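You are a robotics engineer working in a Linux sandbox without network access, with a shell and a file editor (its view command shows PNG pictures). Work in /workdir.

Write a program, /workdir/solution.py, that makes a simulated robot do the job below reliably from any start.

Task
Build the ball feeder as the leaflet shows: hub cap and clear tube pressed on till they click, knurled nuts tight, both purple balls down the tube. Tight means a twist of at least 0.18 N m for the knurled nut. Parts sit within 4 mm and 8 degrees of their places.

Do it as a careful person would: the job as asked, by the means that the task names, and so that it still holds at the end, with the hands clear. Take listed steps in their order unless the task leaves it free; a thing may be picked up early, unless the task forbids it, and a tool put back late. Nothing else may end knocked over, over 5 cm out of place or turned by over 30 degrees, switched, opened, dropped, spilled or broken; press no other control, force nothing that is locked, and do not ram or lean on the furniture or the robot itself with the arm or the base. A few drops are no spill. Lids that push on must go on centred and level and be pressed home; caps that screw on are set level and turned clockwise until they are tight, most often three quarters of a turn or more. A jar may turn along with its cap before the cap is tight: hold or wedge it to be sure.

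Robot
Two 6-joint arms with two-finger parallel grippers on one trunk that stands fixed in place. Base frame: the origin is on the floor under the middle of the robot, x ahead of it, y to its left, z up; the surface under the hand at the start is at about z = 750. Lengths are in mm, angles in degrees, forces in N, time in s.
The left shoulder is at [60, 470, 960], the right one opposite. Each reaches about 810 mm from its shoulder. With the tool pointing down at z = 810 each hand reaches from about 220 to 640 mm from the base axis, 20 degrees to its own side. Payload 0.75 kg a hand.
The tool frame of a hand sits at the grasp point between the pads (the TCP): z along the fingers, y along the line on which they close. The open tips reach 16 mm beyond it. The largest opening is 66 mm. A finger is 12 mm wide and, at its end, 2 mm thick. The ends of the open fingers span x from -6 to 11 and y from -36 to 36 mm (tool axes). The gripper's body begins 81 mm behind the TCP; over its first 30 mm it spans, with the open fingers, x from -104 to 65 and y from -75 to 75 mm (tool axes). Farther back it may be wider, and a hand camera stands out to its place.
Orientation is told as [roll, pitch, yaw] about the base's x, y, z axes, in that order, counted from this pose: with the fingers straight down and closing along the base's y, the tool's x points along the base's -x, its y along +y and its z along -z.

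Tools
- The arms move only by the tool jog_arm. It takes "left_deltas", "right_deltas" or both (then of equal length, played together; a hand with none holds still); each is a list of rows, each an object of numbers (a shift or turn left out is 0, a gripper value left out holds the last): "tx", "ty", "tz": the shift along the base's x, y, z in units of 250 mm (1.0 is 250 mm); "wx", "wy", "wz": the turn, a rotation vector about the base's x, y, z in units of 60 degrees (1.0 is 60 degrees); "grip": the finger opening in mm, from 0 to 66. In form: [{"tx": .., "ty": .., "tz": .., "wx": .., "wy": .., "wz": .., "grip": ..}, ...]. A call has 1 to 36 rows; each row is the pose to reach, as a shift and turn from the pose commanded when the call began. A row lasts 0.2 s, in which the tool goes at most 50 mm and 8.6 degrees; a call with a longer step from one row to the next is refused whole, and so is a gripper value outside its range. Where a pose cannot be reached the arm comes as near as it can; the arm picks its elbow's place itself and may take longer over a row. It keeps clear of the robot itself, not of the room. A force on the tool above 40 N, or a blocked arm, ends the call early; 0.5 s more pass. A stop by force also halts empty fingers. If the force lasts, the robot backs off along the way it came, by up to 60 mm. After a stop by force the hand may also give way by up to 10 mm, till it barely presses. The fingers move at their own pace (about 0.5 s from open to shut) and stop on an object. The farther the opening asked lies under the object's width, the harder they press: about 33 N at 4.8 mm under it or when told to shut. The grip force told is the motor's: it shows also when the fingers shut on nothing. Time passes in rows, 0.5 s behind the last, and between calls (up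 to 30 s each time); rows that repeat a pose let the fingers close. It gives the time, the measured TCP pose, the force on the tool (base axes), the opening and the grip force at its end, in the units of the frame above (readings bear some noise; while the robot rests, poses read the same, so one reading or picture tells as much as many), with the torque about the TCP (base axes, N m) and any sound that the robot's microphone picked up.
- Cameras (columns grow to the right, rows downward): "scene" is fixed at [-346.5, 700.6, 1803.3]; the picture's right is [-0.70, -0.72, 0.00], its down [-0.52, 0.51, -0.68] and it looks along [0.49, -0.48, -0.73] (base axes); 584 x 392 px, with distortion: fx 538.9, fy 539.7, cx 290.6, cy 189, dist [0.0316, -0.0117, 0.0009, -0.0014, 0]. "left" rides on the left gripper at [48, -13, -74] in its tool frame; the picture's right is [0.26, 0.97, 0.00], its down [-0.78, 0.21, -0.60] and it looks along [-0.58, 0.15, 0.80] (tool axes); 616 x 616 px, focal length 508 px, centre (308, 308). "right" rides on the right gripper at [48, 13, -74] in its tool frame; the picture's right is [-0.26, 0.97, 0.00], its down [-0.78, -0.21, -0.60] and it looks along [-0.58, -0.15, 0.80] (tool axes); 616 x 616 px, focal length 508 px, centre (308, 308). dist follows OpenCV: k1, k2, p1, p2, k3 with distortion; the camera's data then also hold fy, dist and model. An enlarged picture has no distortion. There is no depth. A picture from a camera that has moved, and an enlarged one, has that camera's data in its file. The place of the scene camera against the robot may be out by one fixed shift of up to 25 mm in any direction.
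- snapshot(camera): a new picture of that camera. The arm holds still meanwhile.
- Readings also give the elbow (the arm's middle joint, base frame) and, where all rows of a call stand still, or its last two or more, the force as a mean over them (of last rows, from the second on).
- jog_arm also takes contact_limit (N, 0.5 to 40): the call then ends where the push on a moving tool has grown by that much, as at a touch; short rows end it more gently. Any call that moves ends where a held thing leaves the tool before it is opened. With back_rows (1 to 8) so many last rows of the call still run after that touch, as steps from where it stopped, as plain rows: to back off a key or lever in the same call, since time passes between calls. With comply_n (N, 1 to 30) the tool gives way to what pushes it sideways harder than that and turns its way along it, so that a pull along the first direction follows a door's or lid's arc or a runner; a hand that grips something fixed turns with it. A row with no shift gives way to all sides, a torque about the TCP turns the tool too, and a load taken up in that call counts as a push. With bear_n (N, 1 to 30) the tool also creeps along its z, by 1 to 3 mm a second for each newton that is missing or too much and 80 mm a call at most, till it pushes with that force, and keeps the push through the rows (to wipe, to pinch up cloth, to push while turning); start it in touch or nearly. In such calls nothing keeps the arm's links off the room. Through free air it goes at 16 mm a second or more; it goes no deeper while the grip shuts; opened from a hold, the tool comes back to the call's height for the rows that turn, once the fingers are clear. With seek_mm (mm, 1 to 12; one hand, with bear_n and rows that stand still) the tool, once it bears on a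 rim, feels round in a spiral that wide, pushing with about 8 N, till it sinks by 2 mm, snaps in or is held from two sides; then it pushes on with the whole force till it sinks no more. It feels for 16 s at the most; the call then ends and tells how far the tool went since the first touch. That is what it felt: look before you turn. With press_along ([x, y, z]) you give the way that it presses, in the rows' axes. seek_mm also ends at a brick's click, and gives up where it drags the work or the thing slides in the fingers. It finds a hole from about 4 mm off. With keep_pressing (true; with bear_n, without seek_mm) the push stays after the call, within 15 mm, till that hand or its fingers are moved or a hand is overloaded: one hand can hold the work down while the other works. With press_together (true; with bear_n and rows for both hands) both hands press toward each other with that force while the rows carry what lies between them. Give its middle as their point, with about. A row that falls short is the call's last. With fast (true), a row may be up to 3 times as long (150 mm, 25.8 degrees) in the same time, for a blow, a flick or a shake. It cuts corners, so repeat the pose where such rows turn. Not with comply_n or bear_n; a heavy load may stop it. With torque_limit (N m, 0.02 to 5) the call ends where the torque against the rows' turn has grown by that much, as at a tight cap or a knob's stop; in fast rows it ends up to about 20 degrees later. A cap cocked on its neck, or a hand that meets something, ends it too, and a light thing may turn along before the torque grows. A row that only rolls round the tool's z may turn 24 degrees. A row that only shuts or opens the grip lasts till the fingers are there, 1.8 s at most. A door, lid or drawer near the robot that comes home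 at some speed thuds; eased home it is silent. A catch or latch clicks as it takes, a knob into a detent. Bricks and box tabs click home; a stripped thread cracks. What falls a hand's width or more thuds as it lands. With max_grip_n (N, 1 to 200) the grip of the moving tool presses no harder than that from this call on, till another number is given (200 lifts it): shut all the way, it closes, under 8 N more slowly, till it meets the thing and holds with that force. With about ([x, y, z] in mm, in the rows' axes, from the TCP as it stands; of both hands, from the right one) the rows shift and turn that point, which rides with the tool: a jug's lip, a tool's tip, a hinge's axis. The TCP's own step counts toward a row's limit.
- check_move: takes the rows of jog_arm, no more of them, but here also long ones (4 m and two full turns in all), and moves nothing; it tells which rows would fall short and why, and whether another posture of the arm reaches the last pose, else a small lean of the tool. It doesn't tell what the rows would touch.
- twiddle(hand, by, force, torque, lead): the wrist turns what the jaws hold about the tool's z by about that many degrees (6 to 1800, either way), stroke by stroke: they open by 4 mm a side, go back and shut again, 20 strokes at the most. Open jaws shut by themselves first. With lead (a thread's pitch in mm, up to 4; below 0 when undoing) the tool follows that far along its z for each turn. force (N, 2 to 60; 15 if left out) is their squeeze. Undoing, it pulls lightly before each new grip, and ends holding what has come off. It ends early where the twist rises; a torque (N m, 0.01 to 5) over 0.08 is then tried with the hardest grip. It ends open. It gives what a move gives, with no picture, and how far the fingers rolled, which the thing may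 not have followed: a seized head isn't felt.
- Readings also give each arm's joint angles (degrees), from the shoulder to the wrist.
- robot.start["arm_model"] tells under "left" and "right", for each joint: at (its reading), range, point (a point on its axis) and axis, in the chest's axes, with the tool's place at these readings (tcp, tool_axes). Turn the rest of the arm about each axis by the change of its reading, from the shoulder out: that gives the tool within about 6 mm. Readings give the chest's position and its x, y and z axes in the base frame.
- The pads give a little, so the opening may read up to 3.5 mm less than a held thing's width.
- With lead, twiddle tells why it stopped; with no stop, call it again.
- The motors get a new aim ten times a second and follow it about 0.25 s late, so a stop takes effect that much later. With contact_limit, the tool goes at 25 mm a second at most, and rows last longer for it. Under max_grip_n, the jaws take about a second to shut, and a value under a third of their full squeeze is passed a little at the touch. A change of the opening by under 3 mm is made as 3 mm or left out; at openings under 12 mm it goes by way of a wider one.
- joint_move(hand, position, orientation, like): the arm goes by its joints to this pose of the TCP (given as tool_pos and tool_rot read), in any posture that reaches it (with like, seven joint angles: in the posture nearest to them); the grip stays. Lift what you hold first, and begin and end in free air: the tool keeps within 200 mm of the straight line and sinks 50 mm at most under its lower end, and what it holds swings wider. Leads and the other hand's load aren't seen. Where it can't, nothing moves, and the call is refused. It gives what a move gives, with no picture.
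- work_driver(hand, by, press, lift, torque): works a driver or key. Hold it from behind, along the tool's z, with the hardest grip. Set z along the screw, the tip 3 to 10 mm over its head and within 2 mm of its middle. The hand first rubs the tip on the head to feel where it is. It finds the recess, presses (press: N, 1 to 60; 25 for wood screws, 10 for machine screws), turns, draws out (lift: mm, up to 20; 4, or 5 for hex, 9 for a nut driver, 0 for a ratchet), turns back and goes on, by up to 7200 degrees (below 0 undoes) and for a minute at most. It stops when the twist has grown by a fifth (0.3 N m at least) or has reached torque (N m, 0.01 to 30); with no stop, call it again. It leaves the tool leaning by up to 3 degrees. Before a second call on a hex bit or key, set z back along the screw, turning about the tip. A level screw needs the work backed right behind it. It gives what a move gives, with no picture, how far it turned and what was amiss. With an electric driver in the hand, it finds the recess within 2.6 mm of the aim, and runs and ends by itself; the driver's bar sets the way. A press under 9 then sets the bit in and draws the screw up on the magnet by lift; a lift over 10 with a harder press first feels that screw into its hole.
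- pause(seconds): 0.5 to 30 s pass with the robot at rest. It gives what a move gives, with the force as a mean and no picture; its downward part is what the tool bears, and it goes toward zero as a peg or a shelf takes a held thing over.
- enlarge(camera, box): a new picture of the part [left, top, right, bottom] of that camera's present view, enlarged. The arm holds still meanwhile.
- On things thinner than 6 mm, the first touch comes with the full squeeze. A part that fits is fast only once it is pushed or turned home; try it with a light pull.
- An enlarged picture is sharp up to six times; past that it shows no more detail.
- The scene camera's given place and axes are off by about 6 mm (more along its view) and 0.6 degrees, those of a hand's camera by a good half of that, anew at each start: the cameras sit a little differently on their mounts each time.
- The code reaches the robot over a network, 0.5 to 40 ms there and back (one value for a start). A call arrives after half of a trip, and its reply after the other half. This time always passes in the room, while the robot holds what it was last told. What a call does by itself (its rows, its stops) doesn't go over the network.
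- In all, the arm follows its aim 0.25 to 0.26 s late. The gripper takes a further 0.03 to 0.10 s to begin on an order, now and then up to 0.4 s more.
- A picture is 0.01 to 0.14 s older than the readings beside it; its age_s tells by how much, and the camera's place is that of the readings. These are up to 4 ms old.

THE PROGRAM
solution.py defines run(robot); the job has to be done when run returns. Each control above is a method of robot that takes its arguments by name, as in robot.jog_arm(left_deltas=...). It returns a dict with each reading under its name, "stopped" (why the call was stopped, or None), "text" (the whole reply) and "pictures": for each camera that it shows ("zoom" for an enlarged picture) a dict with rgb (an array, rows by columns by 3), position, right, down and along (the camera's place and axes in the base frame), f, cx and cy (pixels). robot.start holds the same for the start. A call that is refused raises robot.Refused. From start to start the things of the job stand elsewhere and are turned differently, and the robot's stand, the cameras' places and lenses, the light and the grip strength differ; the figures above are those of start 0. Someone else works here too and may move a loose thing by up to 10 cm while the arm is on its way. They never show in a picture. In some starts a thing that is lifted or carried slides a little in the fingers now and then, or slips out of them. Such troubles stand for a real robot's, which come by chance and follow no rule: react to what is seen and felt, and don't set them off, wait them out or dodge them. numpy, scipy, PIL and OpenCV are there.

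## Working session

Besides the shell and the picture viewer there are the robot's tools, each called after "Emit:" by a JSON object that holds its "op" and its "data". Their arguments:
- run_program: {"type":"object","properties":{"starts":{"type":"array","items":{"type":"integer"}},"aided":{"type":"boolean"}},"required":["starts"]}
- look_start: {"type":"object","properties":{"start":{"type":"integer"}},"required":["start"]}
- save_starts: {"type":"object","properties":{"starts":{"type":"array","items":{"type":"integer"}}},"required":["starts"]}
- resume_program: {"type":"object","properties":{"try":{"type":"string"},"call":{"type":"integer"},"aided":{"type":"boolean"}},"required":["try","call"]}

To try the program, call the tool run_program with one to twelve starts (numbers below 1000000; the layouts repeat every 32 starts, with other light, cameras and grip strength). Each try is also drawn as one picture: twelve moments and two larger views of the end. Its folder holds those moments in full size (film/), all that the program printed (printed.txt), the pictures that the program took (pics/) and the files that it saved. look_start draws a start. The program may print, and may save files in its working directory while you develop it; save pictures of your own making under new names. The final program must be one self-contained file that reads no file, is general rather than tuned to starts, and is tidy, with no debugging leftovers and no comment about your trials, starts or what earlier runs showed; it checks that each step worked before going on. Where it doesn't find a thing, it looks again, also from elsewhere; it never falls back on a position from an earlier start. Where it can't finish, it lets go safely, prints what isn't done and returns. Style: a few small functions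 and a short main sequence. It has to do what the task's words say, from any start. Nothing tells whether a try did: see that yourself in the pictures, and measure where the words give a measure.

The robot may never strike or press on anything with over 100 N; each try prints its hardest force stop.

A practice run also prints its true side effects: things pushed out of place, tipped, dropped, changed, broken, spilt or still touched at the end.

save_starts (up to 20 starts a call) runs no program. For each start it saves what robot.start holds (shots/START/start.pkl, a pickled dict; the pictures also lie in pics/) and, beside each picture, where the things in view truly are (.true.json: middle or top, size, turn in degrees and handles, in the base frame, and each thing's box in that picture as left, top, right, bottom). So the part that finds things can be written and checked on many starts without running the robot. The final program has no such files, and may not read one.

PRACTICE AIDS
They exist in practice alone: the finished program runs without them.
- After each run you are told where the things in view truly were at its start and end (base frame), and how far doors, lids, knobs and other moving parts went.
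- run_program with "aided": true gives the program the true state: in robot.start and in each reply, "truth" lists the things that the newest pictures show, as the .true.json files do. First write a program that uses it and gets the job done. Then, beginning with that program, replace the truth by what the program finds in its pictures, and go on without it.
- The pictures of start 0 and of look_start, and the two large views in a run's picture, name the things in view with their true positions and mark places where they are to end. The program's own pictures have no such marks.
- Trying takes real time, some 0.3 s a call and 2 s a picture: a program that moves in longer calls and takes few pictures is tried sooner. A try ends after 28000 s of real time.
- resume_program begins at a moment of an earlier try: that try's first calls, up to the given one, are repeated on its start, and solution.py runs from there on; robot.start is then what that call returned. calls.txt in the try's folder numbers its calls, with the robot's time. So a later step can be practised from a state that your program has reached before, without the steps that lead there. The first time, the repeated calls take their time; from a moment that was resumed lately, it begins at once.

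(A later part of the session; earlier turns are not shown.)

```bash
cd /workdir && cat src/f_plan.py src/g_handle.py
```

```text
# ---------------------------------------------------------------- choosing grips

APPROACH = 70
HAND_CORNERS = np.vstack([PALM_SKIN[ConvexHull(PALM_SKIN).vertices], FINGER_TIP])
PUT_DOWN_COST = 4


def reach_costs(arm, tools, lift):
    """How awkward the tool poses are for the arm, with the way to them from behind and from above."""
    stages = (tools, tools @ pose((0, 0, -APPROACH)), above(tools, lift))
    tilt, roll = 180 - lean(tools), np.abs(tools[..., 2, 1])
    return np.max([arm.strain(arm.joints(T)) for T in stages], 0) + (tilt / 45) ** 2 + (roll / .15) ** 2


def finger_room(bench, part, T, tool, gap):
    """How much room the hand has round the part at the pose T."""
    palm = carry(tool, PALM_SKIN)
    return min(bench.clearance(carry(tool, hand_skin(gap)), [part], 8),
               bench.clearance(palm, [part], 24) / 3, part.kind.shape.distance(carry(inv(T), palm), 16) / 2)


def crowding(room):
    return 6 * (1 - min(room, 8) / 8) ** 2 if room > .8 else np.inf


class Station:
    """A place of a part, and for each arm, like pose and grip what it costs to hold the part there."""

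    def __init__(self, bench, part, T, lift=40, rest=False):
        self.bench, self.part, self.T, self.rest, self.checked = bench, part, T, rest, set()
        self.poses = T @ part.kind.symmetry
        self.tools = self.poses[:, None] @ part.kind.grips
        lowest = (self.tools[..., 2, :3] @ HAND_CORNERS.T).min(-1) + self.tools[..., 2, 3]
        usable = (np.abs(self.tools[..., 2, 1]) < .21) & (self.tools[..., 2, 2] < -.15)
        usable &= lowest > floor_under(T[:3, 3]) + .8
        self.costs = np.full((2,) + usable.shape, np.inf)
        if usable.any():
            for costs, arm in zip(self.costs, bench.arms):
                costs[usable] = reach_costs(arm, self.tools[usable], lift)

    def check(self, side, grip):
        """Adds the cost of crowding to the best like pose. True if it was added before."""
        like = self.costs[side, :, grip].argmin()
        if (like, grip) in self.checked:
            return True
        gap = self.part.kind.widths[grip] + 7
        room = finger_room(self.bench, self.part, self.T, self.tools[like, grip], gap)
        self.costs[:, like, grip] += crowding(room)
        self.checked.add((like, grip))
        return False


def rest_places(bench, part):
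    """Free places on the mat where the part can be put down to be gripped anew."""
    kind, others, places = part.kind, bench.things([part]), []
    obstacles = np.vstack([carry(T, shape.skin(15)) for shape, T in others[:1] + others[2:]]
                          + [FITTINGS.skin(25)])[:, :2]
    middle = (bench.arms[0].calibration[13] + bench.arms[1].calibration[13]) / 2
    spots = np.array([(x, y) for x in range(-150, 41, 10) for y in range(-300, 301, 10)], float)
    room = norm(spots[:, None] - obstacles, axis=2).min(1)
    worth = np.minimum(room, kind.shape.radius + 40) - .1 * np.abs(spots[:, 1] - middle)
    for _ in range(10):
        spot = spots[worth.argmax()]
        worth[norm(spots - spot, axis=1) < 45] = -np.inf
        for posture in kind.stands:
            for yaw in range(0, 360 // len(kind.symmetry) if posture[2, 2] > .99 else 360, 20):
                T = resting(kind.shape, spin(yaw) @ posture, spot)
                points = carry(T, kind.skin)
                if floor_under(points + (-8, 0, 0)).min() == 0 and bench.clearance(
                        points + (0, 0, 12), [part], 12) > 11 and norm(
                        points[::5, None, :2] - obstacles, axis=2).min() > 12:
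                    places.append(T)
    return places


def cheapest_route(stations):
    """The cost and the carries (from, to, arm, grip) that bring a part from the first to the last."""
    grip_costs = stations[0].part.kind.grip_costs
    costs = np.array([station.costs.min(1) for station in stations])
    while True:
        to_go, rounds = np.r_[np.full(len(stations) - 1, np.inf), 0], []
        for _ in range(4 if len(stations) > 2 else 1):
            arrive = costs + to_go[:, None, None]
            arrive[0] = np.inf
            total = (costs + arrive.min(0) + grip_costs).reshape(len(stations), -1)
            rounds.append((total.argmin(1), arrive.argmin(0)))
            to_go = np.r_[total.min(1)[:-1] + PUT_DOWN_COST, 0]
        if not np.isfinite(to_go[0]):
            return np.inf, []
        route, here = [], 0
        for choices, targets in rounds[::-1]:
            side, grip = divmod(choices[here], len(grip_costs))
            route.append((here, targets[side, grip], side, grip))
            here = targets[side, grip]
            if here == len(stations) - 1:
                break
        fresh = [k for a, b, side, grip in route for k in (a, b) if not stations[k].check(side, grip)]
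        if not fresh:
            return to_go[0] - PUT_DOWN_COST, [(stations[a], stations[b], *way) for a, b, *way in route]
        for k in fresh:
            costs[k] = stations[k].costs.min(1)


def levelled(kind, T):
    """The like pose of a round part whose y axis is level."""
    if kind.name == "ball":
        return pose(carry(T, kind.shape.middle) - kind.shape.middle)
    return T @ spin(np.degrees(np.arctan2(T[2, 1], T[2, 0]))) if kind.round else T


def plan(bench, part):
    """The next carry: the arm, the part's pose, the grip, and a place to rest it or None for its seat."""
    here = Station(bench, part, levelled(part.kind, part.T))
    seat = Station(bench, part, bench.seat(part), part.entry + 30)
    cost, route = cheapest_route([here, seat])
    if cost > PUT_DOWN_COST + 3:
        rests = [Station(bench, part, T, rest=True) for T in rest_places(bench, part)]
        cost, route = cheapest_route([here, *rests, seat])
    if not route:
        raise Trouble("no way to carry the " + part.name)
    _, target, side, grip = route[0]
    say("plan", part.name, "cost %.1f" % cost, [(bench.arms[s].side, divmod(int(g), 72)[0], "tilts", [round(float(180 - lean(k.tools[k.costs[s, :, g].argmin(), g]))) for k in (a, b)], b.T[:3, 3].round()) for a, b, s, g in route])
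    return bench.arms[side], here.poses[here.costs[side, :, grip].argmin()], grip, target.T if target.rest else None


# ---------------------------------------------------------------- looking for parts, picking and placing

FINE = (2, 1.5, 1, .7, .5, .4)


def search(bench, views, parts):
    """Gives those of the parts a pose that the views show. Returns the places of weaker finds."""
    kind = parts[0].kind
    finds = Search(views, kind, bench.things(parts)).finds()
    say("search", kind.name, *["%.2f %s %.0f |" % (s, T[:3, 3].round(1), lean(T)) for s, T in finds[:4]])
    sure = [T for score, T in finds if score > FOUND][:len(parts)]
    for part, T in zip(parts, sorted(sure, key=lambda T: -T[1, 3])):
        part.T = T
    return [carry(T, kind.shape.middle) for score, T in finds[len(sure):] if score > SUSPECT][:2]


def survey(bench, views):
    """Seeks all loose parts whose place is not known in these views."""
    for kind in KINDS.values():
        missing = [part for part in bench.loose() if part.kind is kind and part.T is None]
        suspects = search(bench, views, missing) if missing else []
        for part in missing:
            part.leads = suspects[:]


def locate(bench, part):
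    """Measures a loose part from near by. If it is not there, looks all over the bench from new sides."""
    for turn in (0, -50, 45, None):
        for _ in range(5):
            if part.T is None and not part.leads:
                break
            spot = part.leads.pop(0) if part.T is None else part.middle
            views = bench.view_round(bench.nearest_arm(spot), spot, 200 + part.kind.shape.radius, (-40, 35))
            if bench.perched(part):
                score, part.T = refine(views, part.kind, part.T, bench.things([part]), (2, 2, 2, 3, 3, 3))
                if score > FOUND:
                    return
            part.T = None
            search(bench, views, [part])
            if part.T is not None and norm(part.middle - spot) < 30:
                return
        if turn is not None:
            survey(bench, [view for arm in bench.arms for view in bench.sweep(arm, turn)])
    raise Trouble("the %s was not found" % part.name)


def track(bench, part, views):
    """Refines the pose of a loose part. Trouble if it is not where it was."""
    score, T = refine(views, part.kind, part.T, bench.things([part]), (2, 2, .3, .5, .5, 3))
    say("   track %.2f" % score, offset(T, part.T))
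    if score < .8 * FOUND or norm(offset(T, part.T)[:3]) > 6:
        raise Trouble("the %s is not where it was" % part.name)
    part.T = T


def opening(bench, part, tool, width):
    """The widest opening of the fingers that leaves them room round the part."""
    gaps = [min(width + margin, OPEN) for margin in (20, 15, 11, 8)]
    return max(gaps, key=lambda gap: min(finger_room(bench, part, part.T, tool, gap), (gap - width) / 2.5))


def line_up(arm, goal, points, tolerance, tries):
    """Nudges the tool till the points that ride with it are over their places, and low enough."""
    for _ in range(tries):
        errors = carry(goal, points) - carry(arm.tool(), points)
        say("   line_up %.2f" % norm(errors[:, :2], axis=1).max(), errors.mean(0), offset(goal, arm.tool())[3:])
        if norm(errors[:, :2], axis=1).max() < tolerance and errors[:, 2].mean() > -2:
            break
        step = offset(goal, arm.tool())
        step[2] = min(.7 * step[2], 0)
        arm.nudge(.8 * step)


def pick(bench, arm, part, grip):
    """Grips the part and lifts it."""
    hold, width = inv(part.kind.grips[grip]), part.kind.widths[grip]

    def tool(back=0):
        return part.T @ inv(hold) @ pose((0, 0, -back))

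    bench.travel(arm, arm.joints(tool(APPROACH)))
    views = [bench.look(arm)]
    track(bench, part, views)
    arm.straight(tool(30), pace=14)
    views.append(bench.look(arm))
    track(bench, part, views)
    gap = opening(bench, part, tool(), width)
    arm.straight(tool(14), grip=gap)
    arm.straight(above(tool(), 1), pace=6)
    line_up(arm, tool(), [PAD], 1.2, 5)
    before = inv(arm.tool()) @ part.T
    arm.grip(0, 2)
    say("   closed", arm.gap, arm.reply[arm.side + "_grasp_force"], "moved", offset(before @ inv(part.T) @ arm.tool(), np.eye(4)))
    if not width - 4.5 < arm.gap < width + 2:
        arm.grip(gap)
        arm.straight(tool(APPROACH))
        raise Trouble("the grip missed the " + part.name)
    part.hold = part.grasp = squared(moved(before, offset(inv(arm.tool()) @ part.T, before) / 2), hold)
    arm.held, part.T, part.width, part.leads = part, None, arm.gap, [part.middle]
    arm.straight(above(arm.tool(), max(45, part.entry + 10)))


def squared(hold, wish):
    """The hold once the fingers have centred the part and turned it square to their pads."""
    step = offset(hold @ inv(wish) @ pose(PAD), pose(PAD)) * (1, 0, 1, 0, 1, 0)
    return moved(pose(PAD), step) @ pose(-PAD) @ wish


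def check_hold(arm, view):
    """Measures how the part lies in the fingers, where it may have slid."""
    part, view = arm.held, copy(view)
    view.T, view.fingers = inv(arm.tool(view.angles)) @ view.T, view.fingers[:2]
    score, part.hold = polish([view], part.kind, part.grasp, (), (.6, .15, .6, .2, 1.5, .2), FINE, PAD)
    say("   hold %.2f" % score, offset(part.hold @ inv(part.grasp) @ pose(PAD), pose(PAD)), "gap", arm.gap)
    shifts, guesses = patch(10.5, 1.5)[:, [0, 2, 1]], []
    for pitch in range(-32, 33, 4) if part.name != "ball" else [0]:
        T = pose(PAD, (0, pitch, 0)) @ pose(-PAD) @ part.grasp
        worth = agreement([view], part.kind, T, (), shifts, 1.5) - .002 * (norm(shifts, axis=1) + abs(pitch) / 2)
        guesses.append((worth.max(), pose(shifts[worth.argmax()]) @ T))
    for _, guess in sorted(guesses, key=lambda guess: -guess[0])[:3]:
        other, T = polish([view], part.kind, guess, (), (2, .15, 2, .2, 4, .2), FINE, PAD)
        if other > max(score + .06, FOUND):
            say("   SLID %.2f" % other, offset(T @ inv(part.grasp) @ pose(PAD), pose(PAD)))
            score, part.hold, part.grasp = other, T, T


def holding_costs(bench, arm, goal, lift):
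    """For each like pose of the goal, what it costs to bring the part there as it is held."""
    part = arm.held
    likes = goal @ part.kind.symmetry
    tools = likes @ inv(part.hold)
    costs = np.where(tools[:, 2, 2] < 0, reach_costs(arm, tools, lift), np.inf)
    costs[costs > costs.min() + 6] = np.inf
    for i in np.flatnonzero(np.isfinite(costs)):
        costs[i] += crowding(max(1, finger_room(bench, part, likes[i], tools[i], arm.gap + 9)))
    return costs


def best_way(bench, arm, goal, lift):
    """The turn from the goal to the like pose that suits the hand best."""
    costs = holding_costs(bench, arm, goal, lift)
    if not np.isfinite(costs.min()):
        raise Trouble("the %s cannot be brought there as it is held" % arm.held.name)
    return arm.held.kind.symmetry[costs.argmin()]


def let_go(bench, arm):
    """Opens the fingers as far as there is room, and backs away."""
    arm.relax()
    part, tool = arm.held, arm.tool()
    part.T, arm.held = tool @ part.hold, None
    arm.grip(opening(bench, part, tool, arm.gap + 1.5), 2)
    arm.straight(tool @ pose((0, 0, -15)), above(tool @ pose((0, 0, -45)), 25))


def lower_to(arm, goal, force=6.):
    """Lowers the tool to the goal, unless the force holds it up. Gives the height that is left."""
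    for _ in range(12):
        height = arm.tool()[2, 3] - goal[2, 3]
        say("   lower", offset(arm.tool(), goal)[:3], "led %.1f" % (arm.tool()[2, 3] - arm.tool(arm.aimed)[2, 3]), arm.force)
        if height < .8 or arm.force[2] > force:
            break
        arm.shift(np.r_[0, 0, -np.clip(height + 2, 4, 20), 0, 0, 0])
    return arm.tool()[2, 3] - goal[2, 3]


def put_down(bench, arm, place):
    """Stands the part on the mat."""
    part = arm.held
    place = place @ best_way(bench, arm, place, 40)
    bench.travel(arm, arm.joints(above(place, 40) @ inv(part.hold)))
    check_hold(arm, bench.look(arm))
    arm.straight(above(place, 12) @ inv(part.hold))
    arm.aimed = arm.angles
    if lower_to(arm, above(place, -.5) @ inv(part.hold)) > 8:
        raise Trouble("something lies under the " + part.name)
    let_go(bench, arm)


def set_aside(bench, arm):
    """Puts what the hand holds down on the free place that it reaches best."""
    places = rest_places(bench, arm.held)
    if not places:
        raise Trouble("there is no room for the " + arm.held.name)
    put_down(bench, arm, min(places, key=lambda T: holding_costs(bench, arm, T, 40).min()))


def fetch(bench, part):
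    """Gets the part into a hand that can bring it to its seat, by way of rests on the mat if need be."""
    for _ in range(4):
        locate(bench, part)
        arm, part.T, grip, rest = plan(bench, part)
        pick(bench, arm, part, grip)
        if rest is None:
            return arm
        put_down(bench, arm, rest)
    raise Trouble("no grip brings the %s to its seat" % part.name)
```

```bash
cd /workdir && cat src/h_mount.py src/i_nut.py src/j_main.py; cat dev/x_exp1.py; cat dev/build.py; ls dev
```

```text
# ---------------------------------------------------------------- mounting

AIMS = [(0, 0)] * 3 + [(1.3 * np.cos(a), 1.3 * np.sin(a)) for a in np.arange(6) * 2.4]


def hover(bench, arm, part):
    """Brings the part over its seat and checks both in the picture. Gives the turn that it goes in with."""
    for sure in (False, True):
        way = best_way(bench, arm, bench.seat(part), part.entry + 30)
        bench.travel(arm, arm.joints(above(bench.seat(part) @ way, part.entry + 30) @ inv(part.hold)))
        view = bench.look(arm)
        check_hold(arm, view)
        arm.place(view)
        T, met = bench.follow_base([view], [()])
        if met > .72:
            bench.move_base(T)
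        if met > .72 or sure:
            return way
        bench.find_base()


def insert(bench, arm, part):
    """Lowers the part into its seat as far as it slides. Where it meets a rim, it lifts and aims anew."""
    way, drift = hover(bench, arm, part), np.zeros(3)
    ends = np.outer((-1, 1), (part.kind.shape.high[0] * (not part.kind.round), 0, 0))

    def tool(height, aside=(0, 0, 0)):
        return pose(aside) @ above(bench.seat(part) @ way, height) @ inv(part.hold)

    for x, y in AIMS:
        arm.straight(tool(part.entry + 13), pace=7)
        check_hold(arm, bench.look(arm))
        aside, points = (x, y, 0) - drift, carry(part.hold @ inv(way), ends)
        arm.straight(tool(part.entry + 6, aside), pace=5)
        line_up(arm, tool(part.entry + 4, aside), points, .6, 5)
        arm.aimed = arm.angles
        inside = part.entry - min(part.entry, 4)
        if part.name == "ball" or lower_to(arm, tool(inside), 7.5) < 1.5:
            left = lower_to(arm, tool(0), 7.5)
            say("   left %.1f" % left, arm.force)
            if left < 3.5:
                return
        drift += .6 * (carry(arm.tool(), points) - carry(tool(0, (x, y, 0)), points)).mean(0) * (1, 1, 0)
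        say("   RIM, drift", drift)
        arm.relax()
        arm.straight(above(arm.tool(), 12), tool(part.entry + 22))
    raise Trouble("the %s does not go in" % part.name)


def press(arm, point):
    """Presses down on the point harder and harder. True once something clicks."""
    lowest = arm.tool()[2, 3] - 8
    for force in (8, 13, 18, 23, 28, 32, 32):
        if arm.clicked or arm.tool()[2, 3] < lowest:
            break
        arm.push(point, .8 * (arm.force * (.5, .5, 1) - (0, 0, force)))
        say("   push", force, arm.tool()[:3, 3], arm.force)
    return arm.clicked


def mount(bench, part):
    """Fetches the part and puts it on its seat."""
    say("=====", part.name)
    arm = fetch(bench, part)
    arm.clicked = False
    insert(bench, arm, part)
    part.placed = part.name not in ("cap", "tube") or press(arm, bench.seat(part)[:3, 3])
    let_go(bench, arm)
    if not part.placed:
        raise Trouble("the %s did not click" % part.name)


def review(bench, part):
    """Looks at the work and measures where the part sits. Trouble if that is not its seat."""
    kind, part.mounted = part.kind, False
    views = bench.find_base()
    seat, others = bench.seat(part), bench.things([part])
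    if part.name == "nut":
        seat[2, 3] = min(part.T[2, 3], seat[2, 3])
    for turns in ((), (-70, 0, 70)):
        views += bench.view_round(bench.busy, seat[:3, 3], 220, turns)
        score, T = refine(views, kind, seat, others, (1, 1, 2, 2, 2, 2))
        say("   review %.2f met %.2f" % (score, fit(views, kind.shape, T, [.1] * 6, (.7,), others)[1]), offset(T, bench.seat(part)))
        step = offset(T, seat)
        seated = norm(step[:3]) < 3 and norm(step[3:]) < 5
        if seated and (score > FOUND or fit(views, kind.shape, T, [.1] * 6, (.7,), others)[1] > .6):
            part.T = fit(views, kind.shape, pose(step[:3]) @ seat, (.7, .7, .7, .1, .1, 1.5), FINE[2:], others)[0]
            part.mounted = True
            return
    part.T, part.placed, part.leads = T if score > FOUND else None, False, [seat[:3, 3]]
    raise Trouble("the %s does not sit in its place" % part.name)


def review_balls(bench, ball):
    """Looks for the last ball at the foot of the tube: it stands that high only on top of the first."""
    ball.T, ball.leads, tube = None, [], ball.host
    if ball is not bench.parts[-1]:
        return
    views = bench.find_base()
    for turns in ((), (-60, 0, 60)):
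        views += bench.view_round(bench.busy, tube.T[:3, 3], 200, turns, 15)
        crown = carry(tube.T, patch(3, 1.5, (9,)))
        shares = [sample(view.mask("lilac"), view.project(crown)).mean() / 255
                  for view in views if view.shows(crown, bench.things([tube])).all()]
        say("   balls", np.array(shares))
        if shares and np.median(shares) > .5:
            return
    ball.placed = False
    raise Trouble("the tube does not show both balls")


# ---------------------------------------------------------------- tightening the nuts

KNURL = np.array([0, 0, 10.5])
NUT_GAP = 46
NUT_DOWN = 86  # a nut that stands higher than this is not on the bridge yet


def round_nut(part, yaws, tilt):
    """Tool poses with the pads at the middle of the nut's knurl."""
    return np.array([pose(carry(part.T, KNURL)) @ hand_pose(yaw, tilt) @ pose(-PAD) for yaw in yaws])


def stroke_plan(bench, part):
    """The arm, the tilt and the yaws, in clockwise order, of the best stroke round the nut."""
    yaws, options = np.arange(360, -360, -10), []
    for arm in bench.arms:
        for tilt in range(0, 56, 5):
            tools = round_nut(part, yaws, tilt)
            angles = arm.joints(tools)
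            strain = np.maximum(arm.strain(angles), arm.strain(arm.joints(above(tools, 12))))
            good = strain < 1
            good[good] = [finger_room(bench, part, part.T, above(T, -7), NUT_GAP) > 1 for T in tools[good]]
            strain[~good | (np.abs(np.diff(angles, axis=0, prepend=angles[:1])).max(1) > 25)] = np.inf
            for count in range(6, 29, 2):
                costs = np.lib.stride_tricks.sliding_window_view(strain, count).max(1)
                first = costs.argmin()
                options.append((costs[first] + tilt / 40 + 8 / count, arm, tilt, yaws[first:first + count]))
    cost, *way = min(options, key=lambda option: option[0])
    say("stroke %.2f" % cost, way[0].side, "tilt", way[1], "yaws", way[2][0], way[2][-1], "sweep", way[2][0] - way[2][-1], way[0].joints(round_nut(part, way[2][[0, -1]], way[1])).round().ravel())
    if not np.isfinite(cost):
        raise Trouble("no hand can turn the nut")
    return way


def watch_nut(bench, arm, part):
    """Measures where the nut is, and lets the base follow it if that has slid."""
    score, T = refine([bench.look(arm)], part.kind, part.T, (), (2, 2, 1, .2, .2, .2))
    say("   nut %.2f" % score, T[:3, 3], "pad off", carry(inv(arm.tool()) @ T, KNURL) - PAD)
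    if score < FOUND:
        raise Trouble("the nut is out of sight")
    shift = T[:3, 3] - part.T[:3, 3]
    bench.move_base(pose(shift * (1, 1, 0)) @ bench.base)
    part.T = above(part.T, shift[2])


def turn(arm, middle, sweep, aside, **options):
    """Turns the hand clockwise about the upright line through the point, bearing down and aside."""
    turns = np.linspace(0, sweep, int(sweep) + 2)
    ramp = np.clip(np.minimum(turns, sweep - turns) / 8, 0, 1)
    path = arm.joints(np.array([pose(middle + aside * min(a / 30, 1)) @ spin(-a) @ pose(-middle) @ arm.tool()
                                for a in turns]))
    leads = np.array([arm.lead(angles, middle, (0, 0, -5)) for angles in path])
    arm.follow(path, leads=leads * ramp[:, None], **options)


def stroke(bench, arm, part, tilt, yaws, **options):
    """Grips the nut, turns it through the yaws, lets go and swings back. True if it met the torque limit."""
    watch_nut(bench, arm, part)
    start = round_nut(part, yaws[:1], tilt)[0]
    for _ in range(3):
        miss = carry(inv(arm.tool()) @ part.T, KNURL) - PAD
        if abs(miss[1]) < 1.5 and norm(miss) < 3.5:
            break
        arm.straight(above(start, 10), start, pace=6)
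        say("   again", carry(inv(arm.tool()) @ part.T, KNURL) - PAD)
    middle, resisted = carry(inv(arm.tool()) @ part.T, KNURL) * (1, 0, 1), False
    arm.grip(0)
    say("   gripped", arm.gap, arm.reply[arm.side + "_grasp_force"], arm.force, arm.torque, "moved", carry(arm.tool(), middle) - carry(part.T, KNURL))
    if arm.gap < 21:
        raise Trouble("the grip missed the nut")
    say("   before" + _keep(arm.tool()))
    homeward = (part.seat - part.T)[:3, 3] * (.5, .5, 0)  # strokes tend to drag the base along
    try:
        turn(arm, carry(arm.tool(), middle), yaws[0] - yaws[-1], homeward / max(1, norm(homeward) / 4), **options)
    except Resisted:
        resisted = True
    say("   turned", "RESISTED" * resisted, options, "by %.1f" % offset(arm.tool(), _KEPT[0])[5], carry(arm.tool(), middle) - carry(part.T, KNURL), arm.force, arm.torque, "about nut %.2f" % (arm.torque + np.cross(arm.tool()[:3, 3] - carry(arm.tool(), middle), arm.force) / 1000)[2])
    arm.grip(NUT_GAP)
    tools = round_nut(part, yaws, tilt)
    reached = max(1, norm(arm.joints(tools) - arm.angles, axis=1).argmin())
    lifts = 7 * np.clip(np.linspace(0, 4, reached + 1), 0, 1)
    back = [above(T, lift) for T, lift in zip(tools, lifts)][::-1]
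    arm.follow(between(arm.joints(np.array(back))), fast=True)
    return resisted


def pull_up(bench, arm, part, tilt, yaws):
    """Two slow, short strokes and a trial. True if the nut then bears the twist that is asked for."""
    for _ in range(2):
        stroke(bench, arm, part, tilt, yaws[:4], pace=2, torque_limit=.4)
    return stroke(bench, arm, part, tilt, yaws[:4], pace=1.5, torque_limit=.19)


def tighten(bench, part):
    """Runs the nut down till it is on the bridge and resists, or goes no deeper though the pads turn."""
    say("=====", "tighten")
    arm, tilt, yaws = stroke_plan(bench, part)
    bench.travel(arm, arm.joints(round_nut(part, yaws, tilt)[0] @ pose((0, 0, -35))), NUT_GAP)
    watch_nut(bench, arm, part)
    start = round_nut(part, yaws, tilt)[0]
    arm.straight(above(start, 8), start, pace=6)
    heights, two_turns = [], 720 // (yaws[0] - yaws[-1]) + 2
    while len(heights) < two_turns or heights[-two_turns] - heights[-1] > .5:
        down = part.T[2, 3] < NUT_DOWN
        resisted = stroke(bench, arm, part, tilt, yaws, torque_limit=.15 if down else .3)
        heights.append(part.T[2, 3])
        if down and resisted and pull_up(bench, arm, part, tilt, yaws):
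            break
    arm.straight(above(arm.tool(), 40))
    review(bench, part)
    if part.T[2, 3] > NUT_DOWN:
        part.placed = part.mounted = part.T[2, 3] < part.seat[2, 3] - 1.5
        raise Trouble("the nut does not run down")


# ---------------------------------------------------------------- the job

TRIES = 7


def free_hand(bench, arm):
    """Lets the hand press on nothing and raises it, opened unless it still holds its part."""
    arm.read(bench.robot.pause(seconds=1))
    part, tool = arm.held, arm.tool()
    if arm.lost_hold():
        say("   LOST", part.name, arm.gap, arm.tool()[:3, 3])
        arm.held, part.leads = None, [carry(tool, PAD) * (1, 1, 0)] + part.leads
    arm.relax()
    if bench.clearance(carry(tool, bench.load(arm))) < 20:
        if arm.held:
            arm.straight(above(tool, part.entry + 25), pace=7)
        else:
            arm.grip(max(arm.gap, min(arm.gap + 10, NUT_GAP)))
            arm.straight(tool @ pose((0, 0, -15)), above(tool @ pose((0, 0, -45)), 25))


def recover(bench, thorough):
    """Frees the hands after trouble, and finds out how the work stands."""
    for arm in bench.arms:
        free_hand(bench, arm)
    bench.find_base()
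    if thorough:
        views = [view for arm in bench.arms for view in bench.sweep(arm)]
        for part in bench.loose():
            if not bench.perched(part):
                part.T = None
        survey(bench, views)
    for arm in bench.arms:
        if arm.held:
            set_aside(bench, arm)


def explore(bench):
    """Calibrates both arms and finds the base and the parts."""
    views = [view for arm in bench.arms for view in bench.calibrate(arm)]
    bench.move_base(bench.follow_base(views)[0])
    survey(bench, views)


def install(bench, part):
    """Does one step of the leaflet, and tries again after trouble. True once it is done."""
    for attempt in range(TRIES):
        try:
            if attempt:
                recover(bench, thorough=attempt % 3 == 0)
            if not part.placed:
                mount(bench, part)
            (review_balls if part.name == "ball" else review)(bench, part)
            if part.name == "nut":
                tighten(bench, part)
            return True
        except (Trouble, ValueError) as trouble:
            say("TROUBLE", _tb.format_exc() if isinstance(trouble, ValueError) else trouble)
            print("%s: %s" % (part.name, trouble))
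    return False


def clear_hands(bench):
    """Puts down what a hand still holds, and takes both arms away from the work."""
    for _ in range(3):
        try:
            for arm in bench.arms:
                free_hand(bench, arm)
                if arm.held:
                    set_aside(bench, arm)
            for arm in bench.arms:
                bench.park(arm)
            return
        except (Trouble, ValueError) as trouble:
            print("While clearing the hands:", trouble)


def run(robot):
    bench = Bench(robot)
    say("bench", bench)
    to_do = list(bench.parts)
    try:
        explore(bench)
    except Trouble as trouble:
        print(trouble)
    else:
        while to_do and install(bench, to_do[0]):
            to_do.pop(0)
    clear_hands(bench)
    print("Not done: " + ", ".join(part.name for part in to_do) if to_do else "The ball feeder is built.")

def _tr(*keys):
    for c in _REC['calls'][::-1]:
        if 'truth' in c[3]:
            return [t['centre'] + [t['yaw']] for k in keys for t in c[3]['truth'] if k in t['name'] and (k != 'nut' or t['centre'][2] > 820)]
def _down(arm):
    return unit(forward(arm.joints(above(arm.tool(), -5)))[:3, 3] - forward(arm.angles)[:3, 3])
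def _chute(bench, part):
    arm = fetch(bench, part); rng = np.random.default_rng(1)
    way = hover(bench, arm, part)
    r = unit(np.r_[bench.seat(part)[:2, 3] - arm.calibration[12:14], 0]); R = np.array([r, [-r[1], r[0], 0], [0, 0, 1]])
    def tool(h, a=(0, 0, 0)): return pose(a) @ above(bench.seat(part) @ way, h) @ inv(part.hold)
    def err(h, a=(0, 0, 0)): return offset(arm.tool() @ part.hold, tool(h, a) @ part.hold)
    def cycle(goal, fix, pace=4):
        arm.straight(above(moved(arm.tool(arm.aimed), fix), 14), moved(goal, np.zeros(6)), pace=pace, trust=0)
    def settle(h, a=(0, 0, 0), n=4):
        arm.straight(tool(h + 12, a), pace=7); v = bench.look(arm); check_hold(arm, v); arm.place(v)
        T, met = bench.follow_base([v], [()])
        if met > .72: bench.move_base(T)
        arm.straight(tool(h, a), pace=4); es = [err(h, a)]
        for _ in range(n):
            if norm(es[-1][:2]) < .45: break
            aim = moved(arm.tool(arm.aimed), offset(tool(h, a), arm.tool()) * .8)
            arm.straight(above(aim, 10), aim, pace=5, trust=0); es.append(err(h, a))
        return es
    # free air
    for k in range(4):
        es = settle(24); e0 = es[-1]
        if k % 2: arm.shift(np.r_[0, 0, -6, 0, 0, 0], pace=4)
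        else: aim = arm.tool(arm.aimed); arm.straight(above(aim, 10), above(aim, -6), pace=5, trust=0)
        say('FREE', 'cont' if k % 2 else 'cycle', *[R @ e[:3] for e in es], '->', R @ (err(18) - e0)[:3])
        arm.straight(tool(45))
    for k in range(16):
        mode = ('cont', 'cycle', 'seek', 'rub')[k % 4]; t0 = _N[1]
        a = np.zeros(3) if k % 4 < 2 else np.r_[unit(rng.normal(size=2)) * 1.8, 0]
        es = settle(part.entry + 4, a, 4 if k % 4 < 2 else 1); b0 = _tr('base'); h = err(0)[2]
        try:
            if mode == 'cycle': aim = arm.tool(arm.aimed); arm.straight(above(aim, 10), above(aim, -h - 1), pace=5, trust=0)
            else: arm.shift(np.r_[0, 0, -h - 1, 0, 0, 0], pace=4)
            if err(0)[2] > 1.5 and arm.force[2] < 5: arm.shift(np.r_[0, 0, -3, 0, 0, 0], pace=4)
            e1, f1, more = err(0), arm.force, ''
            if e1[2] > 1.5 and mode == 'seek':
                try: arm.send(np.zeros((3, 6)), bear_n=7, seek_mm=3, press_along=_down(arm).tolist())
                except Trouble as t: more = str(t)[40:100]
                arm.aimed, arm.slack = arm.angles, np.zeros(6)
            elif e1[2] > 1.5:
                centre, point = arm.aimed + arm.slack, arm.tool()[:3, 3]
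                for amp in (2, 3, 4, 5, 6, 7.5):
                    ang = np.radians(np.arange(1, 13) * 60.); ramp = np.r_[.6, np.ones(10), 0]
                    Q = [centre + arm.lead(arm.angles, point, amp * w * np.array([np.cos(x), np.sin(x), 0])) for x, w in zip(ang, ramp)]
                    arm.send(offset(forward(np.array(Q)), forward(centre))); more += ' %.1f:%s' % (amp, err(0)[:3].round(1))
                    if err(0)[2] < 1.5: break
            say('TRY', mode, 'n', len(es), 'aim', es[-1][:2], 'land', e1[:3], 'F%.0f' % f1[2], 'end', err(0)[:3], 'F%.0f' % arm.force[2], 't%.0f' % (_N[1] - t0), b0, _tr('base'), more)
        except Trouble as t: say('TRY', mode, 'trouble', t)
        arm.relax(); arm.straight(above(arm.tool(), 12), tool(30))
    set_aside(bench, arm)
def _nut(bench, part):
    mount(bench, part); review(bench, part)
    arm, tilt, yaws = stroke_plan(bench, part)
    if tilt < 10: tilt, yaws = 10, yaws[len(yaws) // 2 - 6:len(yaws) // 2 + 6]
    yaws = yaws[:12]; say('PLAN', arm.side, tilt, yaws[0] - yaws[-1])
    bench.travel(arm, arm.joints(round_nut(part, yaws, tilt)[0] @ pose((0, 0, -35))), NUT_GAP)
    for k in range(20):
        mode = ('lead12', 'comply', 'bear', 'light')[k % 4]; t0 = _N[1]
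        watch_nut(bench, arm, part); start = round_nut(part, yaws[:1], tilt)[0]
        if k == 0: arm.straight(above(start, 10))
        arm.straight(start, pace=5); n = 0
        while n < 2:
            miss = carry(inv(arm.tool()) @ part.T, KNURL) - PAD
            if abs(miss[1]) < 1.5 and norm(miss) < 3.5: break
            aim = moved(arm.tool(arm.aimed), offset(start, arm.tool()) * .8); arm.straight(above(aim, 8), aim, pace=6, trust=0); n += 1
        middle = carry(inv(arm.tool()) @ part.T, KNURL) * (1, 0, 1); a = _tr('nut', 'base')
        arm.grip(0, max_grip_n=8 if mode == 'light' else 200); b = _tr('nut', 'base'); gf = arm.reply[arm.side + '_grasp_force']
        m, sweep, more = carry(arm.tool(), middle), yaws[0] - yaws[-1], ''
        turns = np.linspace(0, sweep, int(sweep) + 2)
        path = arm.joints(np.array([pose(m) @ spin(-x) @ pose(-m) @ arm.tool() for x in turns]))
        try:
            if mode in ('lead12', 'light'):
                F = 12 if mode == 'lead12' else 2
                leads = np.array([arm.lead(q, m, (0, 0, -F)) for q in path]); _f = arm.follow
                arm.send(offset(forward(np.array([arm.angles + leads[0] * .5, arm.angles + leads[0]])), forward(arm.angles)))
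                arm.follow(path, leads=leads - leads[0]); f = arm.force
                arm.send(offset(forward(np.array([arm.angles - leads[-1] * .5, arm.angles - leads[-1]])), forward(arm.angles)))
            elif mode == 'bear':
                arm.follow(path, bear_n=10, press_along=_down(arm).tolist()); f = arm.force
            else:
                P0, P1 = forward(path[0]), forward(path[-1]); Pm = forward(path[len(path) // 2]); nrow = int(sweep / 7.5) + 1
                rot = offset(forward(path[np.linspace(0, len(path) - 1, nrow + 1).astype(int)[1:]]), P0); rot[:, :3] = 0
                arm.send(rot, comply_n=2, bear_n=6, press_along=_down(arm).tolist(), about=(P0[:3, :3] @ middle).tolist()); f = arm.force
        except Trouble as t: more = str(t)[30:110]; f = arm.force
        if mode in ('bear', 'comply'): arm.aimed, arm.slack = arm.angles, np.zeros(6)
        c = _tr('nut', 'base'); off = carry(arm.tool(), middle) - carry(part.T, KNURL); p0 = arm.tool()[:3, 3]
        arm.grip(NUT_GAP, max_grip_n=200); d = _tr('nut', 'base'); jump = arm.tool()[:3, 3] - p0
        tools = round_nut(part, yaws, tilt); reached = max(1, norm(arm.joints(tools) - arm.angles, axis=1).argmin())
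        back = [above(T, 9 * min(1, j / 2)) for j, T in enumerate(tools[:reached + 1][::-1])]
        arm.follow(between(arm.joints(np.array(back))), fast=True)
        D = lambda x, y: [int(v) for v in (np.array(y[0]) - x[0])] if x and y else None
        say('STROKE', mode, 'again', n, 'grip%.0f' % gf, D(a, b), D(b, c), D(c, d), 'off', off, 'jump', jump, 'F', f, 't%.0f' % (_N[1] - t0), more)
def _run(robot):
    bench = Bench(robot); say('bench', bench); explore(bench)
    for f, p in ((_chute, bench.parts[1]), (_nut, bench.parts[6])):
        try: f(bench, p)
        except Exception: say(_tb.format_exc()); recover(bench, False)
    clear_hands(bench)
import sys,glob
# usage: build.py final | build.py [extra files...]
src=''.join(open(f).read() for f in sorted(glob.glob('/workdir/src/*.py')))
if sys.argv[1:]!=['final']:
    src+=''.join(open(f).read() for f in sys.argv[1:] if not f.startswith('+'))+open('/workdir/dev/hook.py').read()+''.join(open(f[1:]).read() for f in sys.argv[1:] if f.startswith('+'))
compile(src,'solution.py','exec'); open('/workdir/solution.py','w').write(src); print(len(src.split('\n')),'lines')
build.py
bund.py
dims.py
ed.py
eng.py
fing.py
fing2.py
grid.py
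hook.py
id.py
id2.py
j1.py
j2.py
j3.py
k1.py
kfit.py
kin.py
lay.py
lib0.py
lint.py
mkres.py
mont.py
off.py
over.py
p19.py
p19b.py
state.py
sum5.py
t1.py
t10.py
t11.py
t12.py
t13.py
t14.py
t15.py
t16.py
t2.py
t3.py
t4.py
t5.py
t6.py
t7.py
t8.py
t9.py
tr.py
tri.py
x1.py
x2.py
x_body.py
x_exp1.py
x_nut.py
```

```bash
cd /workdir && cat dev/hook.py dev/over.py dev/off.py dev/ed.py dev/tr.py; grep -h "STROKE\|PLAN" runs/019_start*/log.txt | grep "comply\|PLAN" | cut -c1-220
```

```text
# ================= development hook (not part of the final program)
import pickle as _pk, time as _tm, traceback as _tb, os as _os
np.set_printoptions(precision=2, suppress=True, linewidth=220)
_LOG = open('log.txt', 'w'); _REC = dict(views=[], calls=[], notes=[]); _N = [0, 0.]
_B = [None]; _TRUTH = {}
def say(*a):
    if str(a[0]) == 'bench': _B[0] = a[1]; return
    print('%4d %6.1f' % tuple(_N), *a, file=_LOG, flush=True)
    if str(a[0]) == '=====': _REC.setdefault('states', []).append((_N[0], _state()))
_KEPT = [None]
def _keep(x): _KEPT[0] = x; return ''
def _state():
    b = _B[0]
    return _pk.dumps(dict(base=b.base, more={k: v for k, v in b.__dict__.items() if k not in ('robot', 'parts', 'arms', 'base', 'busy')}, busy=b.arms.index(b.busy), parts=[{k: v for k, v in p.__dict__.items() if k not in ('kind', 'host', 'seat', 'entry')} for p in b.parts], arms=[{**{k: v for k, v in a.__dict__.items() if k not in ('robot', 'reply', 'held')}, 'held': b.parts.index(a.held) if a.held else None} for a in b.arms]))
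class _Spy:
    def __init__(s, r): s._r = r; s.start = r.start; s.Refused = r.Refused
    def __getattr__(s, name):
        def call(**kw):
            _N[0] += 1
            t = _tm.time(); r = getattr(s._r, name)(**kw); _REC['notes'].append((_N[0], name, _tm.time() - t, r.get('time_s', _N[1]) - _N[1])); _N[1] = r.get('time_s', _N[1])
            _REC['calls'].append((_N[0], name, kw, {k: v for k, v in r.items() if k != 'pictures'}))
            extra = [l for l in r['text'].split('\n') if 'out of reach' in l or not l.startswith(('left', 'right', 'chest', 'time_s', 'taken', 'truth'))]
            if extra or r['stopped']: say('   ', name, {k: v for k, v in kw.items() if 'deltas' not in k}, '|', ' | '.join(extra))
            return r
        return call
_place = Arm.place
def _place2(arm, view):
    _place(arm, view)
    if not hasattr(view, 'rec'): view.rec = dict(n=_N[0], side=arm.side, f=view.f, centre=view.centre, given=view.given, angles=view.angles, gap=arm.gap); _REC['views'].append(view.rec)
    if _B[0]: view.rec.update(base=_B[0].base, parts=[(p.T, p.hold) for p in _B[0].parts], held=arm.held and _B[0].parts.index(arm.held))
    view.rec.update(T=view.T, fingers=[T for s, T in view.fingers], tone=view.mat_tone, tool=arm.tool(view.angles))
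Arm.place = _place2
_run = run
def run(robot):
    t0 = _tm.process_time()
    try: _run(_Spy(robot))
    except Exception: say(_tb.format_exc()); print(_tb.format_exc()[-500:])
    finally:
        say('cpu', _tm.process_time() - t0); _pk.dump(_REC, open('rec.pkl', 'wb'))
import sys,re,glob
run=int(sys.argv[1]); S=sys.argv[2:] or sorted((d.split('start')[1] for d in glob.glob('/workdir/runs/%03d_start*'%run)),key=int)
for s in S:
    L=open('/workdir/runs/%03d_start%s/log.txt'%(run,s),errors='replace').read().split('\n'); out=[]; cur=None; print('--- start',s, [l for l in L if 'cpu' in l][-1:])
    for l in L:
        m=re.match(r'\s*(\d+)\s+([\d.]+) (.*)',l)
        if not m: continue
        n,t,x=m.groups(); x=x.strip()
        if x.startswith('====='): cur=['%s@%s'%(x[6:],n)]; out.append(cur)
        if cur is None: continue
        if x.startswith('plan'): cur.append('/'.join('%s%s,%s'%(a[0].upper(),b,c) for a,b,c in re.findall(r"'(left|right)', \d+, 'tilts', \[(\d+), (\d+)\]",x)))
        elif x.startswith('stroke'): cur.append(' '.join(x.split()[2:5]+x.split()[8:10]))
        elif x.startswith('RIM'): cur.append('r')
        elif x.startswith('SLID'): cur.append('SLID')
        elif x.startswith('LOST'): cur.append('LOST')
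        elif x.startswith('left'): cur.append('in'+x.split()[1])
        elif x.startswith('review'): cur.append('rv%s/%s'%(x.split()[1][1:],x.split()[3][1:]))
        elif x.startswith('balls'): cur.append(x)
        elif x.startswith('push'): cur.append('p')
        elif x.startswith('turned'): cur.append('R' if 'RESISTED' in x else '.')
        elif x.startswith('again'): cur.append('a')
        elif x.startswith('TROUBLE') and x[8:48] not in ' '.join(cur): cur.append('!!'+x[8:48])
    print(' | '.join(re.sub(r'(?<=[ .rpRa][.rpRa]) (?=[.rpRa]( |$))','',' '.join(c)) for c in out))
# offline helpers: load src and recorded views
import glob,pickle,sys,json,time,os,re
sys.path.insert(0,'/workdir/dev')
exec(''.join(open(f).read() for f in sorted(glob.glob('/workdir/src/*.py'))))
from PIL import Image,ImageDraw
np.set_printoptions(precision=2,suppress=True,linewidth=220)
def say(*a): print(*a)
def rundir(run,s): return '/workdir/runs/%03d_start%d'%(run,s)
def load(run,s,pick=None):
    d=rundir(run,s); rec=pickle.load(open(d+'/rec.pkl','rb'))
    fs=[f for f in sorted(glob.glob(d+'/pics/*.png'),key=lambda f:int(os.path.basename(f).split('_')[0])) if not os.path.basename(f).startswith('000_')]
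    out=[]; i=-1
    for k,r in enumerate(rec['views']):
        i+=1
        while norm(np.array(json.load(open(fs[i][:-3]+'json'))['position'])-r['given'][:3,3])>.2: i+=1
        f=fs[i]
        if pick and not pick(k,r): continue
        g=r['given']; v=View(dict(rgb=np.array(Image.open(f).convert('RGB')),f=r['f'],cx=r['centre'][0]+.5,cy=r['centre'][1]+.5,position=g[:3,3],right=g[:3,0],down=g[:3,1],along=g[:3,2]),r['tone'])
        v.T=r['T']; v.fingers=[(FINGERS[k],T) for k,T in zip((-1,1),r['fingers'])]; v.rec=r; v.file=f; v.angles=r['angles']; out.append(v)
    if run==10:
        g,X=pickle.load(open('/workdir/tmp/bund.pkl','rb')); S=(0,1,2,4,6,7,9,10,11,12,14,15)
        for v in out:
            side=v.rec['side']; x=X[S.index(s)*2+(side=='right')]; tool=pose(x[12:15],x[15:])@forward(v.angles+x[:6]); v.T=tool@pose(x[6:9],x[9:12])@rec[side][2]; v.tool=tool
            v.fingers=[(FINGERS[k],inv(v.T)@tool@pose((0,k*v.rec['gap']/2,0))) for k in(-1,1)]
    return rec,out
def draw(v,items,scale=1,crop=None):
    im=Image.fromarray(v.rgb).resize(tuple(int(x*scale) for x in v.size),Image.BICUBIC); d=ImageDraw.Draw(im)
    for it in items:
        sh,T=it[:2]; col=it[2] if len(it)>2 else (255,0,255)
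        uv=v.outline(sh,T)[1]
        for x,y in (uv+.5)*scale: d.point((x,y),fill=col); d.point((x+1,y),fill=col)
    if crop is not None:
        c=(v.project(np.array(crop[0],float))+.5)*scale; h=crop[1]*scale; im=im.crop((c[0]-h,c[1]-h,c[0]+h,c[1]+h))
    return im
def sheet(ims,cols,size,out='/workdir/tmp/a.png',labels=None):
    S=Image.new('RGB',(cols*size,-(-len(ims)//cols)*size))
    for i,a in enumerate(ims):
        a=a.resize((size,size),Image.LANCZOS)
        if labels: ImageDraw.Draw(a).text((3,3),str(labels[i]),fill=(255,255,0))
        S.paste(a,(i%cols*size,i//cols*size))
    S.save(out)
def plots(panels,cols,w=620,h=130,out='/workdir/tmp/a.png'):
    S=Image.new('RGB',(cols*w,-(-len(panels)//cols)*h),'white'); d=ImageDraw.Draw(S)
    for i,(name,series) in enumerate(panels):
        x0,y0=i%cols*w,i//cols*h; lo=min(np.min(s) for s in series); hi=max(np.max(s) for s in series)+1e-9
        d.rectangle((x0,y0,x0+w-1,y0+h-1),outline='grey'); d.text((x0+3,y0+2),'%s %.2f..%.2f'%(name,lo,hi),fill='black')
        for s,col in zip(series,('blue','red','green','orange')):
            P=[(x0+10+k*(w-20)/max(len(s)-1,1),y0+h-6-(v-lo)/(hi-lo)*(h-20)) for k,v in enumerate(s)]; d.line(P,fill=col)
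            if col=='red':
                for x,y in P: d.ellipse((x-1,y-1,x+1,y+1),fill=col)
    S.save(out)
def rd(r,side):
    T=pose(np.array(r[side+'_tool_pos'])-(60,470 if side=='left' else -470,960)); T[:3,:3]=Rotation.from_euler('xyz',r[side+'_tool_rot'],degrees=True).as_matrix(); return T@FINGERS_DOWN
def scene(v):
    r=v.rec; K=kit(); it=[(BASE,r['base'],(255,0,255))] if 'base' in r else []
    for k,(T,h) in enumerate(r.get('parts',[])):
        if r['held'] is not None and r['held']==k and T is None and h is not None: it.append((K[k].kind.shape,r['tool']@h,(255,0,0)))
        elif T is not None: it.append((K[k].kind.shape,T,(0,255,255)))
    return it
def show(run,s,ns,cols=3,size=616,box=None,over=True):
    rec,V=load(run,s,lambda k,r:r['n'] in ns); ims=[draw(v,scene(v) if over else [],1 if box is None else 2) for v in V]
    if box: ims=[im.crop([2*x for x in box]) for im in ims]
    sheet(ims,cols,size,labels=[v.rec['n'] for v in V])
def bench_at(v):
    b=Bench.__new__(Bench); b.parts=kit(); b.base=v.rec['base']
    for p,(T,h) in zip(b.parts,v.rec['parts']):
        p.T,p.hold=T,h; p.mounted=T is not None and (p.host is None or p.host.T is not None) and norm(T[:3,3]-b.seat(p)[:3,3])<9
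    return b
def sub(f,a,b):
    f='/workdir/src/'+f if '/' not in f else f
    s=open(f).read(); assert s.count(a)==1,(f,a,s.count(a)); open(f,'w').write(s.replace(a,b))
# usage: tr.py run start name from to : truth changes of a thing
import sys,pickle
run,s,key,a,b=int(sys.argv[1]),int(sys.argv[2]),sys.argv[3],int(sys.argv[4]),int(sys.argv[5])
rec=pickle.load(open('/workdir/runs/%03d_start%d/rec.pkl'%(run,s),'rb')); last=None; o=[]
for n,name,kw,r in rec['calls']:
    if a<=n<=b and 'truth' in r:
        t=[(*map(int,t['centre']),'t%d'%t['tilt']) for t in r['truth'] if key in t['name']]
        if t!=last: o.append('%d%s:%s'%(n,name[0],str(t).replace(' ','').replace("'",'')[1:-1]))
        last=t
print(' '.join(o))
 295  648.9 PLAN left 10 110
 311  676.9 STROKE comply again 0 grip32 [0, 0, 0, -1] [0, 0, -1, 250] [0, 0, 0, 0] off [-0.16 -0.61 -0.49] jump [ -0.49   1.83 -10.01] F [-6.7  5.8  7.4] t9 
 339  719.7 STROKE comply again 0 grip32 [1, 0, 0, -1] [0, 0, 0, -110] [0, 0, 0, 0] off [ 0.22 -0.42 -0.56] jump [-1.39  1.83 -9.93] F [-6.4  7.5  8.7] t9 
 367  763.0 STROKE comply again 0 grip32 [0, 0, 0, 0] [0, 0, 0, -108] [0, 0, 0, -1] off [-0.32 -0.61 -0.93] jump [-1.    1.94 -9.93] F [-6.5  5.9  9.9] t9 
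 395  806.2 STROKE comply again 0 grip32 [-1, 1, 0, 1] [0, 0, 0, -112] [0, 0, 0, 0] off [-1.09  0.58 -0.66] jump [ 0.79  0.82 -7.05] F [-7.1  8.1  8.5] t10 
 423  848.3 STROKE comply again 0 grip33 [0, 0, 0, 0] [0, 0, -1, -108] [0, 0, 0, 0] off [-0.19 -0.19 -0.6 ] jump [-0.8   1.84 -9.42] F [-5.   5.8  8.3] t9 
 245  537.5 PLAN left 10 110
 262  568.1 STROKE comply again 0 grip33 [0, 0, 0, 0] [0, 0, -1, -111] [0, 0, 0, 0] off [-0.47 -0.78 -0.4 ] jump [-0.08  0.49 -3.18] F [-4.3  4.4  4. ] t9 
 290  610.6 STROKE comply again 0 grip33 [0, 0, 0, 0] [0, 0, 0, 252] [0, 0, 0, 0] off [-0.69 -0.72 -0.69] jump [-0.29  0.19 -2.19] F [-5.1  4.6  4. ] t9 
 318  654.3 STROKE comply again 0 grip33 [0, 0, 0, -1] [0, 0, 0, -110] [0, 0, 0, 0] off [-0.64 -1.07 -0.29] jump [ 0.12  0.77 -4.18] F [-4.5  5.9  5.6] t10 
 346  697.2 STROKE comply again 0 grip34 [0, 0, 0, 0] [0, 0, 0, -109] [0, 0, 0, 0] off [-1.24 -2.19 -0.59] jump [ 1.23  1.58 -3.07] F [-4.8  4.4  5.4] t10 
 375  742.7 STROKE comply again 0 grip33 [0, 0, 0, -1] [0, 0, -1, -110] [0, 0, 0, 0] off [-0.81 -0.81 -0.67] jump [-0.3   0.89 -5.71] F [-6.6  5.9  5.7] t9 
 304  710.3 PLAN left 10 110
 320  738.5 STROKE comply again 0 grip27 [0, 0, 0, 0] [0, 0, -1, 250] [0, 0, 0, 0] off [ 0.32  0.07 -1.01] jump [ 0.11 -0.09  0.21] F [-6.2  4.9  9. ] t11 
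 348  782.3 STROKE comply again 0 grip27 [0, 0, 0, 0] [0, 0, 0, 250] [0, 0, 0, 0] off [ 0.51 -0.07 -0.91] jump [-0.59  0.62  0.32] F [-5.   4.8  7.8] t10 
 376  827.2 STROKE comply again 0 grip27 [0, 0, 0, 0] [0, 0, 0, -101] [0, 0, 0, 0] off [ 0.21 -0.91 -1.92] jump [-0.48  0.33  0.22] F [-5.9  2.3  6.3] t11 
 404  871.2 STROKE comply again 0 grip27 [0, 0, 0, 0] [0, 1, 0, -101] [0, 0, 0, 0] off [ 0.16 -0.86 -1.35] jump [-1.23  0.13 -4.6 ] F [-4.9  4.1  7.2] t9 
 432  915.4 STROKE comply again 0 grip27 [0, 0, 0, 0] [0, 0, 0, -111] [0, 0, 0, 0] off [ 0.37  0.33 -0.93] jump [-0.98  0.33  0.12] F [-4.5  3.9  7.7] t10 
 255  554.9 PLAN left 40 50
 271  575.6 STROKE comply again 0 grip33 [0, 0, 0, -1] [0, 1, 0, -55] [0, 0, 0, 0] off [-0.6  -1.97 -0.89] jump [  3.19   7.19 -10.51] F [-4.3  0.8  7.3] t7 
 302  618.4 STROKE comply again 2 grip33 [0, 0, 0, 0] [0, 1, 0, -49] [0, 0, 0, 0] off [-1.58 -0.84 -1.12] jump [ -1.95   4.19 -14.37] F [-1.3 -0.3  6.3] t12 
 330  654.1 STROKE comply again 0 grip33 [0, -1, 0, -1] [-1, 2, 0, -52] [0, 0, 0, 0] off [-1.29 -0.53 -1.87] jump [  1.69   6.75 -12.28] F [-4.6  1.6  8.1] t8 
 359  692.6 STROKE comply again 0 grip32 [0, 0, 0, -3] [0, 2, 0, -51] [0, 0, 0, 0] off [-1.36 -0.33 -1.73] jump [  2.45   6.17 -10.16] F [-5.4  3.   8.4] t8 
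 389  733.2 STROKE comply again 2 grip33 [0, 0, 0, 0] [0, 1, -1, 311] [0, 0, 0, 0] off [-1.82 -0.52 -2.5 ] jump [ -0.66   6.02 -14.04] F [-1.7 -0.8  8.1] t12 
```

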